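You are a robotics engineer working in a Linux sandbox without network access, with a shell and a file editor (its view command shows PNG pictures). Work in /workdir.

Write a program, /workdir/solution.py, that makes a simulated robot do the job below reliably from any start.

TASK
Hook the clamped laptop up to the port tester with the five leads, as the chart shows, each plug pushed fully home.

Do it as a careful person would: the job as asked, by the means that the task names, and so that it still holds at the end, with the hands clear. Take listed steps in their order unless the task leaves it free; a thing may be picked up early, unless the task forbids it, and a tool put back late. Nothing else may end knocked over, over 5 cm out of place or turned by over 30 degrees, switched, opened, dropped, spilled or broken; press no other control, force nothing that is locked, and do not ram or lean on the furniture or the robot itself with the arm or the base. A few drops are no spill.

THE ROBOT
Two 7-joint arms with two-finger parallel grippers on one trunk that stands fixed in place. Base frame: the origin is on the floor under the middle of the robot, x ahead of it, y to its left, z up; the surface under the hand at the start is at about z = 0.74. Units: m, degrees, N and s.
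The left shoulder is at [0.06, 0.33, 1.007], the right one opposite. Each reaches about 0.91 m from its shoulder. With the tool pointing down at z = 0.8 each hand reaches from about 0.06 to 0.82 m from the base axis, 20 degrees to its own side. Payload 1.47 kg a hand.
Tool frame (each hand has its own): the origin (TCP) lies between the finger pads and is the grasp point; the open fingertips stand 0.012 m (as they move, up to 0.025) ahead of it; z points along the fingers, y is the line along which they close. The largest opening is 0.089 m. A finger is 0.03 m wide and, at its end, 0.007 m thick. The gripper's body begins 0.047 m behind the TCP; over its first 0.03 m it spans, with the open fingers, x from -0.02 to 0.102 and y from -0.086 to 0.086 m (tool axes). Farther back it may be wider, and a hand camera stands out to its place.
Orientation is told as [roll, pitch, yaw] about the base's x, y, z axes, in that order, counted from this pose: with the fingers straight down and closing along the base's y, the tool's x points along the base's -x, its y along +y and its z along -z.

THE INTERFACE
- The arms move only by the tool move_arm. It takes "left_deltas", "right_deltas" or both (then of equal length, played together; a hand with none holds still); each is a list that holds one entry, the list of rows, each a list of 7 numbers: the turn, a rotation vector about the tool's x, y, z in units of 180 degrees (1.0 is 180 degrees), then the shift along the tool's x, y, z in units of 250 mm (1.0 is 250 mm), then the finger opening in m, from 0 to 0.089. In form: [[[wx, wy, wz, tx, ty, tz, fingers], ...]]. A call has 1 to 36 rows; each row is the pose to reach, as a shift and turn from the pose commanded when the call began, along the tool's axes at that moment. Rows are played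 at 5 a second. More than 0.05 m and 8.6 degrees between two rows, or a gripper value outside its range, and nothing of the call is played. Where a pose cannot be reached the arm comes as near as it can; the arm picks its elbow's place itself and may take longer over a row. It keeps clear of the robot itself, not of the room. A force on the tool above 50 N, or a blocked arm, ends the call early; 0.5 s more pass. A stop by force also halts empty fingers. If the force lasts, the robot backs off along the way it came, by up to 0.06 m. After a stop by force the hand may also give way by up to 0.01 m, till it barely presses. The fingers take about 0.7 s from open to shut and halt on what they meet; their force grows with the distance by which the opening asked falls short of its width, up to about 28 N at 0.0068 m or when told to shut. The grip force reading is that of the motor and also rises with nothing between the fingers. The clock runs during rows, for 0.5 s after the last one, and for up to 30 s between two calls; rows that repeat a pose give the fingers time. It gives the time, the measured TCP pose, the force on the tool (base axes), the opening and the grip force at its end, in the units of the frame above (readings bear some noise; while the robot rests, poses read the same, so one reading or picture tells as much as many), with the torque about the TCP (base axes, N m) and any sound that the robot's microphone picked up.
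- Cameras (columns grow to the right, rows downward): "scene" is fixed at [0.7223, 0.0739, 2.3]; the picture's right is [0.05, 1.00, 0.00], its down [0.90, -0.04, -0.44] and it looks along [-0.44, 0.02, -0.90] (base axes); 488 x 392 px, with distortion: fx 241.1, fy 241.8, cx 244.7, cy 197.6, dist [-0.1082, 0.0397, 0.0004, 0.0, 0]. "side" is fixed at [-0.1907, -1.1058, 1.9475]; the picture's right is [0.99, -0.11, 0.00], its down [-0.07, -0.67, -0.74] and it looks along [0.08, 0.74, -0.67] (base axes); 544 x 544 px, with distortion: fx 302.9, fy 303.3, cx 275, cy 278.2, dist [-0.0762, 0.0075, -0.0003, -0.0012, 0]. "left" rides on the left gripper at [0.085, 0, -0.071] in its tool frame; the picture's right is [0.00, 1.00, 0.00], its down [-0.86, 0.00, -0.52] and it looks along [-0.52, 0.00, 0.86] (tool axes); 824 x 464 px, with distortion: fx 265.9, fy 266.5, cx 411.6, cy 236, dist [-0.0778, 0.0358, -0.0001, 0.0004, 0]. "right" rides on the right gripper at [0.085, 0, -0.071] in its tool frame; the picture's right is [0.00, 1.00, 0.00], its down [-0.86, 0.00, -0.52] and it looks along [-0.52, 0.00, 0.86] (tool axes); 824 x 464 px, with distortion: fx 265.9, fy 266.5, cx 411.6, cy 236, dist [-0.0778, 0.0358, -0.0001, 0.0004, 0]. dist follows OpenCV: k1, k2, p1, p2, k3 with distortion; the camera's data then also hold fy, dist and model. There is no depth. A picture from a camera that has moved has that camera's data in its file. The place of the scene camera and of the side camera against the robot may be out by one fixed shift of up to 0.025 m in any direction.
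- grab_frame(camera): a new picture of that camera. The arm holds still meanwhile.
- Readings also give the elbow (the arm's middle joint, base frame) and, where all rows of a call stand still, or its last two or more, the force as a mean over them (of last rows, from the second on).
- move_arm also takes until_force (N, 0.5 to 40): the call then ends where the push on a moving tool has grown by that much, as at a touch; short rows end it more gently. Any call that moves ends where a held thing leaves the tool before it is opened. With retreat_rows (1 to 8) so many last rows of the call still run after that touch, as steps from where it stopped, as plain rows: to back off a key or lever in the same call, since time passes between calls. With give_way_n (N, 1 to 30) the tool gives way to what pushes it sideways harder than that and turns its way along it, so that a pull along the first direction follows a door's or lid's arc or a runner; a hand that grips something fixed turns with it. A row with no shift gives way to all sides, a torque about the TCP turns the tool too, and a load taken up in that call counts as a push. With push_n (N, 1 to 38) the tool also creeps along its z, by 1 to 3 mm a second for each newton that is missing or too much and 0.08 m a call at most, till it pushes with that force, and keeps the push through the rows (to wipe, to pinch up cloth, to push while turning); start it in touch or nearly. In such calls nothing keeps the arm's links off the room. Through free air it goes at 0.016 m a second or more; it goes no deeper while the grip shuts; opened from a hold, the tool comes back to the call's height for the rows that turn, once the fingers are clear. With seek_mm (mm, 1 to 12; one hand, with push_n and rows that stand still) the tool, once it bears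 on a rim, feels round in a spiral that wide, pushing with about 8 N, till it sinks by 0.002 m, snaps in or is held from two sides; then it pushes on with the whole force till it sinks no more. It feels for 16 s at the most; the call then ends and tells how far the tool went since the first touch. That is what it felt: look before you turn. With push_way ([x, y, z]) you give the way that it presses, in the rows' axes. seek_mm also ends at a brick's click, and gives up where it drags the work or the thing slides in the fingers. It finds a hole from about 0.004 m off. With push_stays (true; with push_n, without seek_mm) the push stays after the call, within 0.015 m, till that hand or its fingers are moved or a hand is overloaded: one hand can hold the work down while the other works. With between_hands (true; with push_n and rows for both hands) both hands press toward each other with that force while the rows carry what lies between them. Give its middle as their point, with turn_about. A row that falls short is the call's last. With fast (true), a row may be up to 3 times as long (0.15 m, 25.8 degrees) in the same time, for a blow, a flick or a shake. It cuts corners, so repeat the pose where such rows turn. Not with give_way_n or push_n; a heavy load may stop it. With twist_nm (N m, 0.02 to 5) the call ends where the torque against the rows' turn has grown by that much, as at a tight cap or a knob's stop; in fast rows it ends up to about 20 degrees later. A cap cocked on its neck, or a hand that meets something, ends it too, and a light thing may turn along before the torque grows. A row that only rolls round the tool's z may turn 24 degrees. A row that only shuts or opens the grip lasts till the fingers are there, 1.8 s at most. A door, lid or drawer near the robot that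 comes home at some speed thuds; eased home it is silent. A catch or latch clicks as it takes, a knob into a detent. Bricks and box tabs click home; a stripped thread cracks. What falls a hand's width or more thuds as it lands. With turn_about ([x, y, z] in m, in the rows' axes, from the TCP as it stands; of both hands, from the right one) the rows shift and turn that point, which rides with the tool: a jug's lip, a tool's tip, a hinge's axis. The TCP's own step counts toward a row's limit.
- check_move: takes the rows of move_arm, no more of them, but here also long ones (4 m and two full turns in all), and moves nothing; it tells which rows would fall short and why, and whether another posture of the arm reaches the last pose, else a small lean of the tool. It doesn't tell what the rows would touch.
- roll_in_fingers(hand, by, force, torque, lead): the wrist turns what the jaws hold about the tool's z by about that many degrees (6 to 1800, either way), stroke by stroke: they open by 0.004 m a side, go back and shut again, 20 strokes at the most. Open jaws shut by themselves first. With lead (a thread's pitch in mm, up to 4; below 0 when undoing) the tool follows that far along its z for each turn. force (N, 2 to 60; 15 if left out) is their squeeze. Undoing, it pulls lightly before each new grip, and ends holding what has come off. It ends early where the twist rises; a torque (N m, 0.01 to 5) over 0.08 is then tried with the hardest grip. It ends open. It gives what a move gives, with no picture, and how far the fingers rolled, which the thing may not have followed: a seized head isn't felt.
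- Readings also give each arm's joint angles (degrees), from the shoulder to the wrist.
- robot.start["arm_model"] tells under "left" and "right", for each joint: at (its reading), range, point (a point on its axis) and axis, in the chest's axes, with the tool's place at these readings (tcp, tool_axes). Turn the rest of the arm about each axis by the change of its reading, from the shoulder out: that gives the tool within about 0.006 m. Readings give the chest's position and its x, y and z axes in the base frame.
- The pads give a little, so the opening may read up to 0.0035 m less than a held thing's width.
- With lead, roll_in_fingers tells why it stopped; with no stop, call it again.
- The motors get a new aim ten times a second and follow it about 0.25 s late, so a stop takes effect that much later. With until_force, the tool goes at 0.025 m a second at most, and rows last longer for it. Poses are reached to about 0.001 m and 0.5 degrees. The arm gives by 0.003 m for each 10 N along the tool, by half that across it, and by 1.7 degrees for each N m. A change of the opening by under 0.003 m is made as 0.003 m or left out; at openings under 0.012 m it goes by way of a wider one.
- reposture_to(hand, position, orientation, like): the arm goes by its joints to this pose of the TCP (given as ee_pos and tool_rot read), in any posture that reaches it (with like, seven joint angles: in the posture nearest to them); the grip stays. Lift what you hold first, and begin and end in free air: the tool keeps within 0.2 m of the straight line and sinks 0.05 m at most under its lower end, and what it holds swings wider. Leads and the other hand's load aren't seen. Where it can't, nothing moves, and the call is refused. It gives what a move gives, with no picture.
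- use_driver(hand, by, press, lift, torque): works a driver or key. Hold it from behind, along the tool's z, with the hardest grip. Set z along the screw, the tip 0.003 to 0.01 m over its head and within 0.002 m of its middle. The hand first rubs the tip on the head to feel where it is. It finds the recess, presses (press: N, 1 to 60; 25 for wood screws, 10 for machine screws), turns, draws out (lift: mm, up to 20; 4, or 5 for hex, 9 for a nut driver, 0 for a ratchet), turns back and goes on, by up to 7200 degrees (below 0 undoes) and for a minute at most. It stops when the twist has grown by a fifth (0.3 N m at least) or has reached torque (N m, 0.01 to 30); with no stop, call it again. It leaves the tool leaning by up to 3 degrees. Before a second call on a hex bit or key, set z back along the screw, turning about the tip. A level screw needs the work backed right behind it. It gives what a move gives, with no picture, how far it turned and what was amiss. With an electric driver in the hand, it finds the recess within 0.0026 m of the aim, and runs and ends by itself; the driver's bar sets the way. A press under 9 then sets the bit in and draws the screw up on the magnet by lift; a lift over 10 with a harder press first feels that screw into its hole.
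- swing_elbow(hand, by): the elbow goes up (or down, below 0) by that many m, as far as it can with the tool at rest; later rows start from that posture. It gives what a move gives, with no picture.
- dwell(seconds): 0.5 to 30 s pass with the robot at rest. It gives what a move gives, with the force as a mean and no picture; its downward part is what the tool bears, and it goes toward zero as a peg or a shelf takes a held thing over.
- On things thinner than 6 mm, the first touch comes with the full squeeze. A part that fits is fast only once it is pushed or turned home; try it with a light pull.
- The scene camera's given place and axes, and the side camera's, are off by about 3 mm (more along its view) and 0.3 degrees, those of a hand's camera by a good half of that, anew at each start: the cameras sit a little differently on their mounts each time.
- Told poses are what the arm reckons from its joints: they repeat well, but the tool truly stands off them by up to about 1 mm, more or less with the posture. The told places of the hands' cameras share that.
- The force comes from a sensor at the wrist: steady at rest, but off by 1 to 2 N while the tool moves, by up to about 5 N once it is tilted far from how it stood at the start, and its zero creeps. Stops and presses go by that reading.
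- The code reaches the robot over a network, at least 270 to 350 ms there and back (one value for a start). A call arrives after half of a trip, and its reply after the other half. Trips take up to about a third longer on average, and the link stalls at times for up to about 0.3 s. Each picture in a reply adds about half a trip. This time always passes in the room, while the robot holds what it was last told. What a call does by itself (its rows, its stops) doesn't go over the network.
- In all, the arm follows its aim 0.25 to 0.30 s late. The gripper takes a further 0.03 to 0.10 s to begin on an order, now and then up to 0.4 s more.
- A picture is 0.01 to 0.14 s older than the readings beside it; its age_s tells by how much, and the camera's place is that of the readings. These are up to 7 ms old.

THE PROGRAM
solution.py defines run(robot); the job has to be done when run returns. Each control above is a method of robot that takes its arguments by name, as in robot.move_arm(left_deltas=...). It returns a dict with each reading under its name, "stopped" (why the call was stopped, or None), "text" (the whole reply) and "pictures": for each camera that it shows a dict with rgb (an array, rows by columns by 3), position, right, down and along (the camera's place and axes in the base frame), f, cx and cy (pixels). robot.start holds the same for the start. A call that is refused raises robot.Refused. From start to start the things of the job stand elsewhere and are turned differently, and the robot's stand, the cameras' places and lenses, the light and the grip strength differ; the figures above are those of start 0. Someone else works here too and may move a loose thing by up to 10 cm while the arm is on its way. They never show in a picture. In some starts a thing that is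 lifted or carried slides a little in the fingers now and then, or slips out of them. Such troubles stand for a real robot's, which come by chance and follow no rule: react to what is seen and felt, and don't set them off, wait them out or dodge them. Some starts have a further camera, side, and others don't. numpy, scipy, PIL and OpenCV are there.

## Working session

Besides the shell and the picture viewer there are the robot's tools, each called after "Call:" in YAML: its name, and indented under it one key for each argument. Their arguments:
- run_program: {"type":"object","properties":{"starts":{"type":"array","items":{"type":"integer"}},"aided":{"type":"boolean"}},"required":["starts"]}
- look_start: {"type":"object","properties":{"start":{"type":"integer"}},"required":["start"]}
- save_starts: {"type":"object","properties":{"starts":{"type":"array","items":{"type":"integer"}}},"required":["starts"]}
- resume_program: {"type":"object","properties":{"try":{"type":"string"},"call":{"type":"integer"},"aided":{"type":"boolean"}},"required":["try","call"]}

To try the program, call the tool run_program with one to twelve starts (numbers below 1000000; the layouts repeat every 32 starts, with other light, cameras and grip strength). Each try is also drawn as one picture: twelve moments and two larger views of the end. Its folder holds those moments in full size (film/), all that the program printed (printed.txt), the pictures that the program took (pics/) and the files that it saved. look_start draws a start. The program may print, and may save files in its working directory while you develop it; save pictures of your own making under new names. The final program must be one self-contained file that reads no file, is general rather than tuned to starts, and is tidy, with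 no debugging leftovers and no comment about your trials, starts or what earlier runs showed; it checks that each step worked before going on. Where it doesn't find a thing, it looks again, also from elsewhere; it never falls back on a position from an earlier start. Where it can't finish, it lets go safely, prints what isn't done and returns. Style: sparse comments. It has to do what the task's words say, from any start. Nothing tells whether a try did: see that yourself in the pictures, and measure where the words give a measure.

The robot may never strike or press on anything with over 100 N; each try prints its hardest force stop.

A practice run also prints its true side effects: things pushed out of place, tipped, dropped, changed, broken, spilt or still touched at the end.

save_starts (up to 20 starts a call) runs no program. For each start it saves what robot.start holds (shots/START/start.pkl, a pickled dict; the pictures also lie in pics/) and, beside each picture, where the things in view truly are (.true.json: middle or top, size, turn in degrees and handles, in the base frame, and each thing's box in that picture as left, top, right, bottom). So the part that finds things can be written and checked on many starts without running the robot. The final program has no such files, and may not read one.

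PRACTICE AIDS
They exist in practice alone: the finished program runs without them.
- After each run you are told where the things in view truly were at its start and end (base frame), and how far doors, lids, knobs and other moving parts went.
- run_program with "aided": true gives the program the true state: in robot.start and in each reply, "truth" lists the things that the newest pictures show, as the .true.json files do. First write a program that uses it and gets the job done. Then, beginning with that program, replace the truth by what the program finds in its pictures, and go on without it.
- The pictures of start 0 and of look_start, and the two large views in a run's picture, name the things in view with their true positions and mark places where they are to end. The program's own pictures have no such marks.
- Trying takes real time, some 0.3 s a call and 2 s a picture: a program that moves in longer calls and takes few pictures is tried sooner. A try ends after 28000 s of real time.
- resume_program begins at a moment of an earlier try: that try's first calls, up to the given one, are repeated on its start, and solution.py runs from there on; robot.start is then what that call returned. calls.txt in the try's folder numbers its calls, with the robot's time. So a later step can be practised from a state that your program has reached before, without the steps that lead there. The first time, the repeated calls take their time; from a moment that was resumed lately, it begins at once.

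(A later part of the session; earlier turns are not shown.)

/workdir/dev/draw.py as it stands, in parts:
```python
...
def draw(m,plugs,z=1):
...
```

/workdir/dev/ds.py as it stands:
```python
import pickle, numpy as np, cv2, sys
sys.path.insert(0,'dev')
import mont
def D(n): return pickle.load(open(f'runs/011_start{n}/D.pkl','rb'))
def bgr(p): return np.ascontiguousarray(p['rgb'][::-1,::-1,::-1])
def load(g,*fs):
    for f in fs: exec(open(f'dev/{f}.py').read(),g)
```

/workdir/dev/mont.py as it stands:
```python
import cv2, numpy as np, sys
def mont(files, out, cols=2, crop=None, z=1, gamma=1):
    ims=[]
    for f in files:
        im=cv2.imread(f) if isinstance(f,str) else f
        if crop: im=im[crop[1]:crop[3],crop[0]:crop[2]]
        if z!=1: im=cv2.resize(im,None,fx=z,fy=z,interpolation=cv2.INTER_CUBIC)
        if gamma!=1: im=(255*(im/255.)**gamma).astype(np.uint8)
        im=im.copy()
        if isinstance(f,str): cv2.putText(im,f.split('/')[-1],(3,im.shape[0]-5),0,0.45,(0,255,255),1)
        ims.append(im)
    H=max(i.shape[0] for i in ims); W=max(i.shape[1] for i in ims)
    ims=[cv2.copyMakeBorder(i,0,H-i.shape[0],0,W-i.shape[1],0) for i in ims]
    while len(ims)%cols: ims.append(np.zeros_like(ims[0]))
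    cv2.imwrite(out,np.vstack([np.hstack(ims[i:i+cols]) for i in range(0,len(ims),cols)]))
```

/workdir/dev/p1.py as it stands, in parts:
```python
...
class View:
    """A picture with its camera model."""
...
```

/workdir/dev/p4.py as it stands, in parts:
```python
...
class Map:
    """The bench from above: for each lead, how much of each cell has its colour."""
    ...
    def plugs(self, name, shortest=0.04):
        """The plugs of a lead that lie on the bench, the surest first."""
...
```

View /workdir/v/a.png

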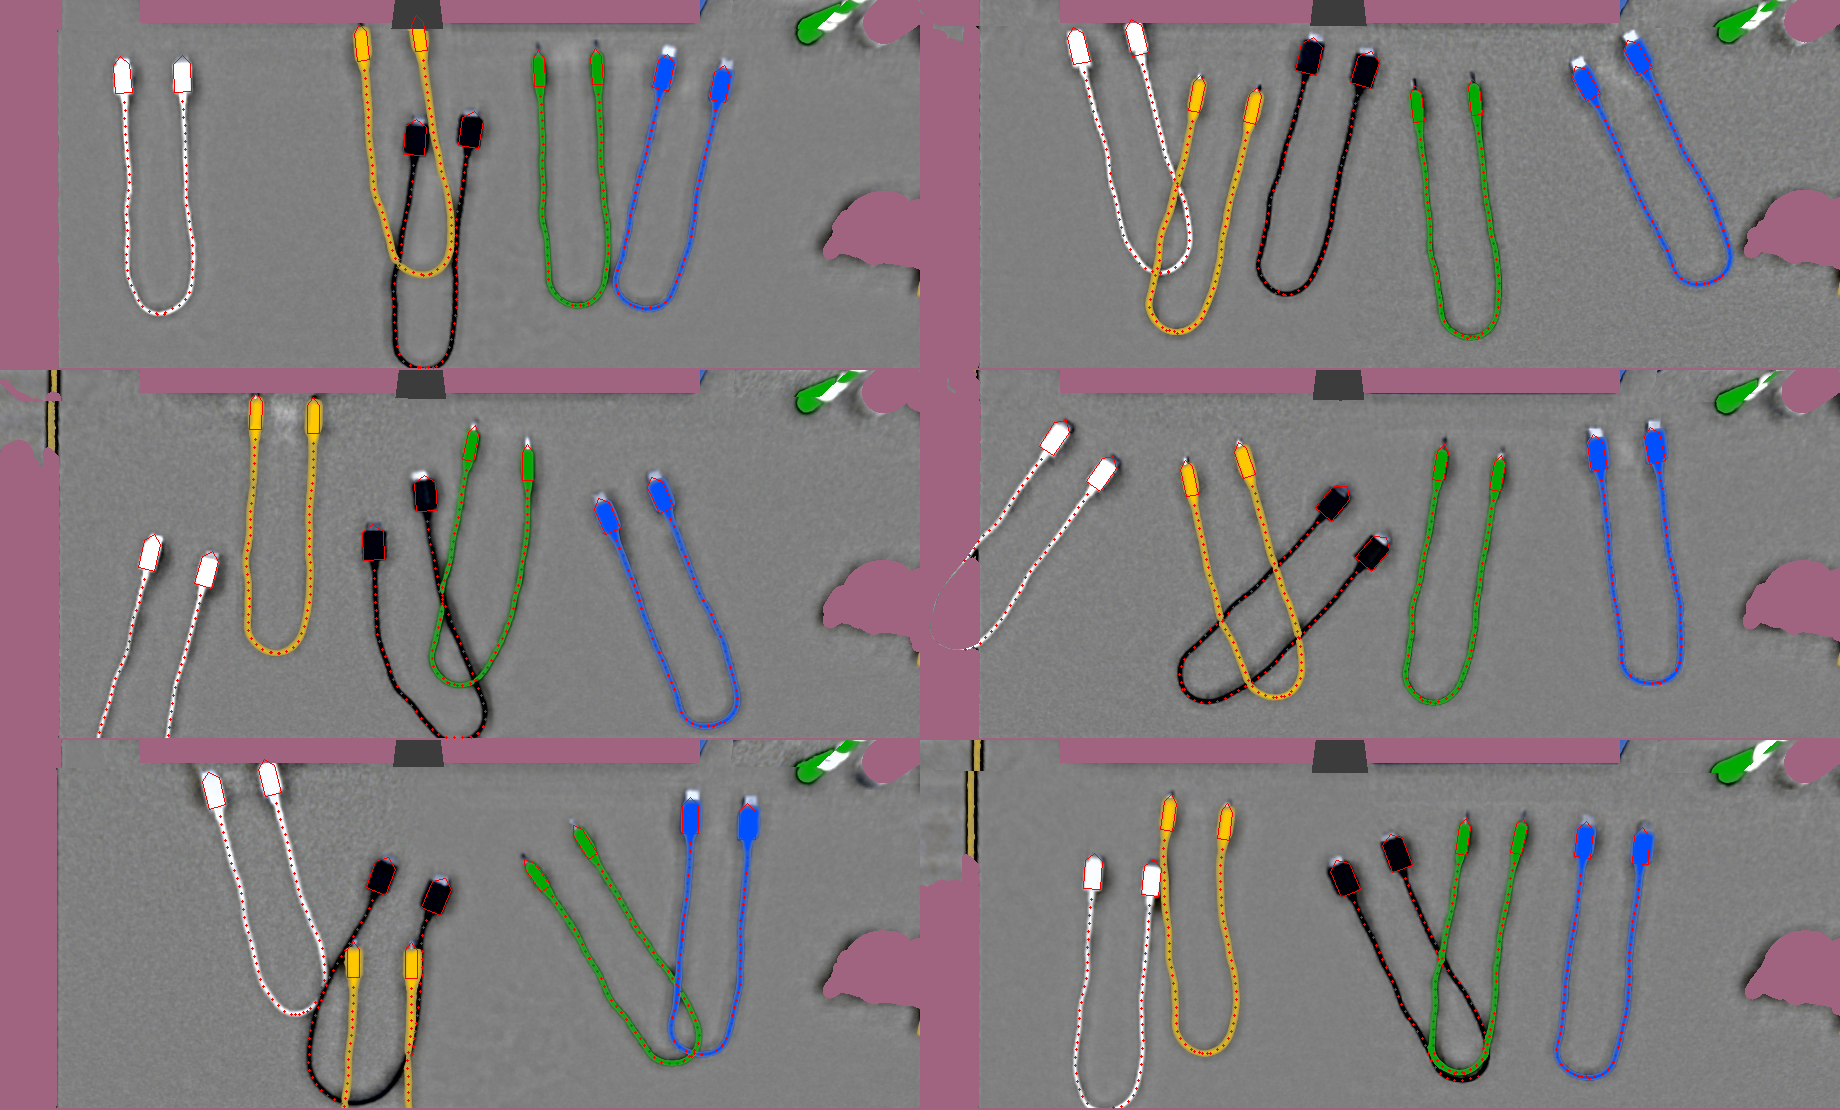

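View /workdir/v/b.png

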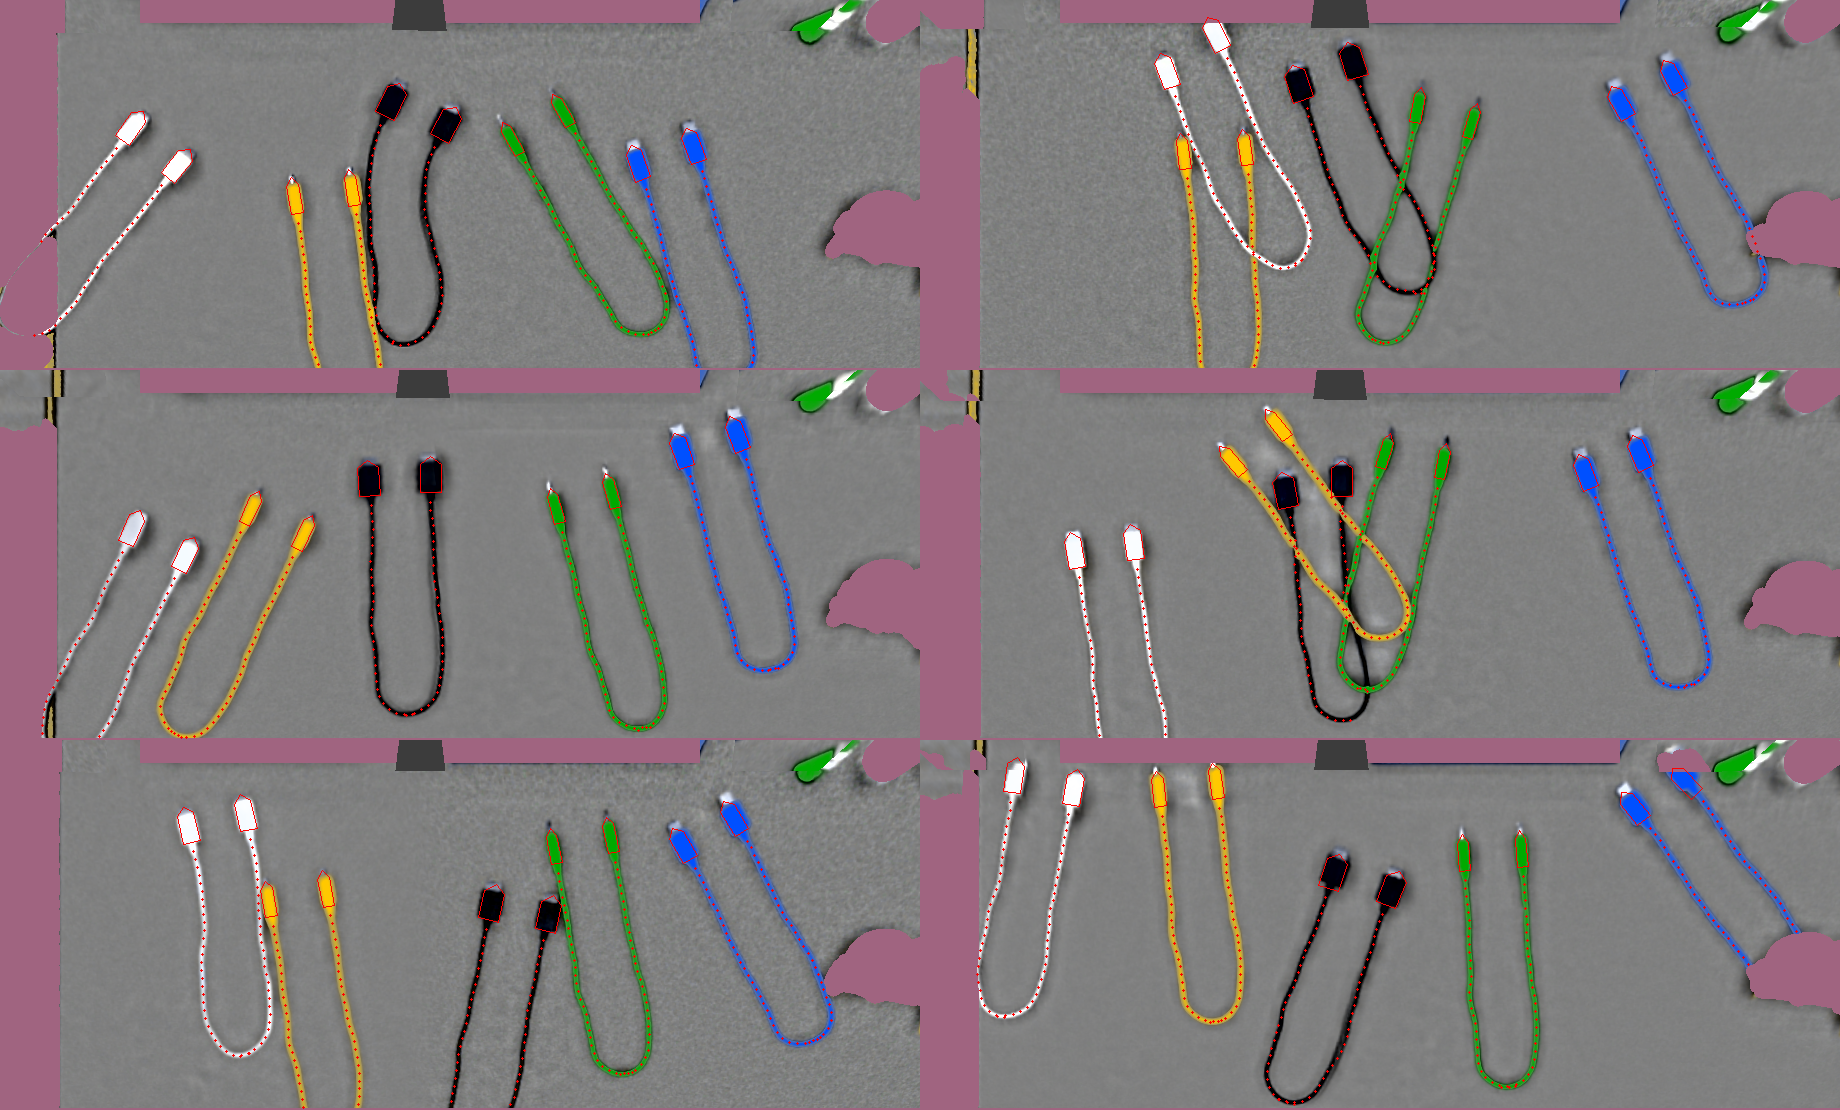

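```bash
cd /workdir && python -c "
import pickle,numpy as np,sys
sys.path.insert(0,'dev'); import mont,cv2
s=pickle.load(open('shots/0/start.pkl','rb'))
for h in ('left','right'):
    m=s['arm_model'][h]; print(h,{k:(v if k!='joints' else [(j['at'],j['range']) for j in v]) for k,v in m.items()} if isinstance(m,dict) else m)
a=cv2.imread('runs/014_start0/pics/039_left.png')[::-1,::-1]
b=cv2.imread('runs/014_start0/film/04_59s.png'); print(b.shape)
c=cv2.imread('runs/014_start0/pics/000_side.png')
mont.mont([cv2.resize(np.ascontiguousarray(a[100:340,280:560]),None,fx=2.5,fy=2.5,interpolation=cv2.INTER_CUBIC),cv2.resize(c[130:430,180:530],None,fx=2,fy=2,interpolation=cv2.INTER_CUBIC),b],'v/a.png',3)
"; grep -n "for yaw\|for y in\|for x in" runs/010_start0/solution.py | tail -5
```

```text
left {'at': [27.03, -6.45, 1.85, 115.65, 0.24, 70.71, -151.11], 'range': [[-175.0, 175.0], [-116.0, 118.0], [-175.0, 175.0], [-3.0, 181.0], [-175.0, 175.0], [-95.0, 178.0], [-175.0, 175.0]], 'point': [[0.06, 0.33, 0.0], [0.06, 0.33, 0.0], [0.0307, 0.345, 0.2911], [0.0764, 0.3197, 0.297], [0.382, 0.1514, 0.2575], [0.382, 0.1514, 0.2575], [0.4487, 0.1147, 0.1607]], 'axis': [[0.0, 0.0, -1.0], [0.4545, 0.8907, 0.0], [0.1, -0.051, -0.9937], [0.4829, 0.8757, 0.0036], [-0.8275, 0.455, 0.329], [0.4817, 0.8764, -0.0003], [-0.0011, 0.001, 1.0]], 'slides': [False, False, False, False, False, False, False], 'tcp': [0.4489, 0.1145, 0.0109], 'tool_axes': [[-1.0, -0.0016, -0.0011], [-0.0016, 1.0, -0.001], [0.0011, -0.001, -1.0]]}
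right {'at': [62.46, -30.25, -24.03, 118.91, -11.76, 89.18, -138.34], 'range': [[-175.0, 175.0], [-116.0, 118.0], [-175.0, 175.0], [-3.0, 181.0], [-175.0, 175.0], [-95.0, 178.0], [-175.0, 175.0]], 'point': [[0.06, -0.33, 0.0], [0.06, -0.33, 0.0], [-0.0082, -0.4609, 0.2531], [0.0299, -0.434, 0.2773], [0.2974, -0.2179, 0.348], [0.2974, -0.2179, 0.348], [0.3542, -0.1674, 0.251]], 'axis': [[0.0, 0.0, 1.0], [-0.8867, 0.4623, 0.0], [-0.2329, -0.4467, 0.8638], [-0.6472, 0.7342, 0.2051], [0.748, 0.6636, -0.0149], [-0.6636, 0.7481, 0.0013], [-0.0013, 0.0007, -1.0]], 'slides': [False, False, False, False, False, False, False], 'tcp': [0.354, -0.1673, 0.1012], 'tool_axes': [[-1.0, 0.0015, 0.0013], [0.0015, 1.0, 0.0007], [-0.0013, 0.0007, -1.0]]}
(400, 640, 3)
99:    for yaw in (0, -5, 5, -10, 10):
100:        for x in np.arange(0.5, 0.92, 0.003):
185:      for x in xs:
186:        for y in (-0.25,-0.12,0,0.12,0.24,0.36,0.46):
189:            for yaw in (-60,-40,-20,0,40,80):
```

View /workdir/v/a.png

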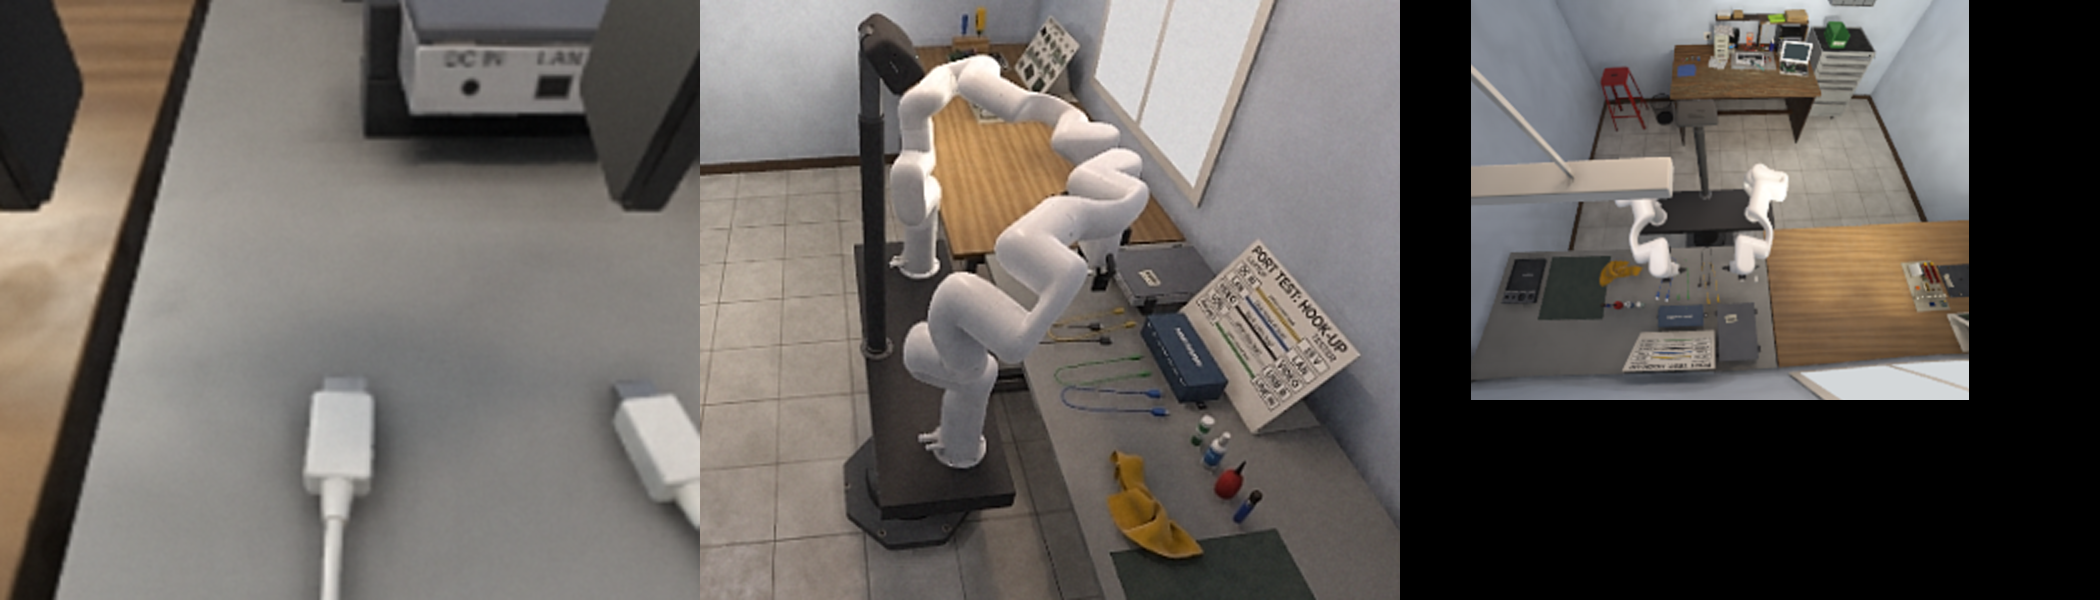

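```bash
cd /workdir && cat > dev/t5.py <<'E'
import sys,json; sys.path.insert(0,'dev')
from ds import *
load(globals(),'p1','p2','p3','p4','draw')
np.set_printoptions(precision=4,suppress=True,linewidth=200)
def pic(f):
    p=json.load(open(f+'.json')); p['rgb']=cv2.imread(f+'.png')[...,::-1]; return p
p=pic('runs/014_start0/pics/039_left'); print({k:v for k,v in p.items() if k!='rgb'})
ims=[]
for sh in ([0,0,0],[0.0002,0.0008,0.0046]):
    c=np.array([0.4994,0.3018])
    m=Map([View(p,sh)],c-0.1,c+0.1,0.0005,lambda g:g[...,0]>0.63)
    pl=m.plugs('data',0.02); print([(q.place,q.yaw,q.score) for q in pl])
    ims.append(draw(m,{'data':pl},2)[0])
mont.mont(ims,'v/a.png',2)
E
python dev/t5.py; sed -n 30,45p runs/014_start0/calls.txt | cut -c1-200
```

```text
{'position': [0.3889, 0.3079, 0.8963], 'right': [0.0403, 0.9992, -0.003], 'down': [0.6929, -0.0258, 0.7206], 'along': [0.7199, -0.0311, -0.6934], 'f': 265.9, 'cx': 411.6, 'cy': 236.0, 'fy': 266.5, 'dist': [-0.0778, 0.0358, -0.0001, 0.0004, 0], 'model': 'radial', 'age_s': 0.029}
[(array([0.5019, 0.2995]), np.float64(-6.690542784550956), (0.939411461353302, np.float64(0.7056123614311218))), (array([0.4911, 0.2058]), np.float64(-0.7548003467803142), (0.8315314054489136, np.float64(0.3076961934566498)))]
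[(array([0.504 , 0.2996]), np.float64(-6.882163128477117), (0.9297093152999878, np.float64(0.6858804821968079))), (array([0.4985, 0.2072]), np.float64(-0.8336729324248608), (0.9137524962425232, np.float64(0.31389063596725464)))]
30 62.8 s grab_frame
31 65.8 s move_arm
32 67.7 s move_arm
33 69.2 s move_arm
34 70.5 s move_arm
35 72.3 s move_arm
36 74.3 s move_arm
37 76.8 s move_arm
38 80.3 s move_arm
39 81.7 s move_arm
40 83.0 s move_arm
41 84.5 s move_arm
42 86.9 s move_arm
43 88.1 s move_arm
44 89.9 s move_arm
45 91.3 s move_arm
```

View /workdir/v/a.png

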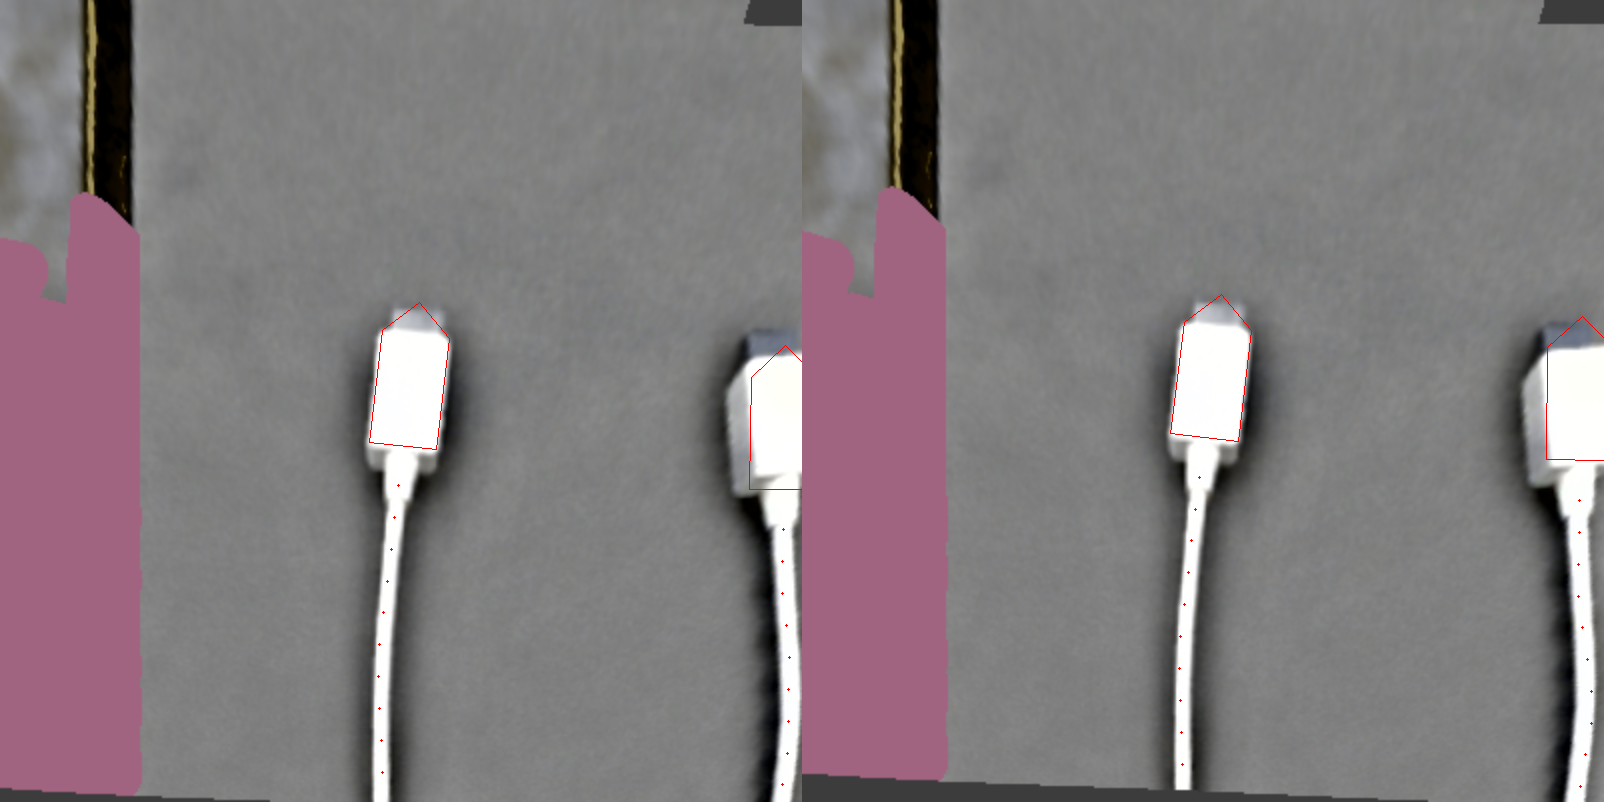

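```bash
cd /workdir && python -c "
import json,glob
for n in (0,11):
  seen={}
  for f in glob.glob(f'shots/{n}/pics/*.true.json'):
    d=json.load(open(f)); d=d if isinstance(d,list) else d.get('things',d)
    for t in d: seen[t['name'],str(t.get('centre') or t.get('top'))]=t
  for k,t in sorted(seen.items()):
    if 'plug' not in k[0]: print(n,{a:b for a,b in t.items() if a!='box'})
"; python - <<'E'
import sys; sys.path.insert(0,'/workdir/dev')
import mont,cv2,glob,os
os.chdir('/workdir')
print(sorted(os.listdir('runs/007_start0/pics'))[-12:], os.listdir('runs/007_start0/film'))
E
```

```text
0 {'name': 'data lead', 'centre': [0.438, 0.265, 0.743], 'corners': [[0.345, 0.279, 0.742], [0.353, 0.239, 0.742], [0.552, 0.24, 0.745], [0.55, 0.298, 0.745]], 'top_z': 0.746}
0 {'name': 'network lead', 'centre': [0.443, -0.24, 0.743], 'corners': [[0.351, -0.241, 0.742], [0.547, -0.292, 0.747], [0.559, -0.235, 0.747], [0.362, -0.195, 0.742]], 'top_z': 0.748}
0 {'name': 'power lead', 'centre': [0.479, 0.014, 0.743], 'corners': [[0.386, 0.02, 0.742], [0.39, -0.02, 0.742], [0.596, 0.002, 0.746], [0.585, 0.06, 0.746]], 'top_z': 0.747}
0 {'name': 'sound lead', 'centre': [0.45, -0.151, 0.743], 'corners': [[0.358, -0.134, 0.742], [0.358, -0.173, 0.742], [0.564, -0.174, 0.745], [0.562, -0.117, 0.745]], 'top_z': 0.746}
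0 {'name': 'video lead', 'centre': [0.385, -0.005, 0.744], 'corners': [[0.288, -0.014, 0.742], [0.502, -0.044, 0.746], [0.492, 0.01, 0.746], [0.294, 0.022, 0.742]], 'top_z': 0.747}
11 {'name': 'data lead', 'centre': [0.574, 0.275, 0.743], 'corners': [[0.482, 0.273, 0.742], [0.679, 0.224, 0.745], [0.69, 0.281, 0.745], [0.486, 0.31, 0.742]], 'top_z': 0.746}
11 {'name': 'network lead', 'centre': [0.596, -0.443, 0.744], 'corners': [[0.51, -0.476, 0.745], [0.532, -0.513, 0.745], [0.704, -0.4, 0.747], [0.67, -0.353, 0.747]], 'top_z': 0.748}
11 {'name': 'power lead', 'centre': [0.573, 0.091, 0.743], 'corners': [[0.48, 0.101, 0.742], [0.483, 0.061, 0.742], [0.689, 0.076, 0.746], [0.682, 0.133, 0.746]], 'top_z': 0.747}
11 {'name': 'sound lead', 'centre': [0.51, -0.207, 0.743], 'corners': [[0.417, -0.191, 0.742], [0.418, -0.231, 0.742], [0.624, -0.228, 0.745], [0.621, -0.17, 0.745]], 'top_z': 0.746}
11 {'name': 'video lead', 'centre': [0.488, -0.025, 0.743], 'corners': [[0.394, -0.012, 0.742], [0.586, -0.088, 0.746], [0.604, -0.033, 0.746], [0.409, 0.025, 0.742]], 'top_z': 0.747}
['159_right.json', '159_right.png', '162_right.json', '162_right.png', '201_left.json', '201_left.png', '208_left.json', '208_left.png', '211_left.json', '211_left.png', '215_left.json', '215_left.png'] ['10_236s.png', '03_59s.png', '04_76s.png', '01_16s.png', '08_161s.png', '00_0s.png', '09_200s.png', '06_113s.png', '07_135s.png', '11_265s.png', '05_95s.png', '02_34s.png']
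```

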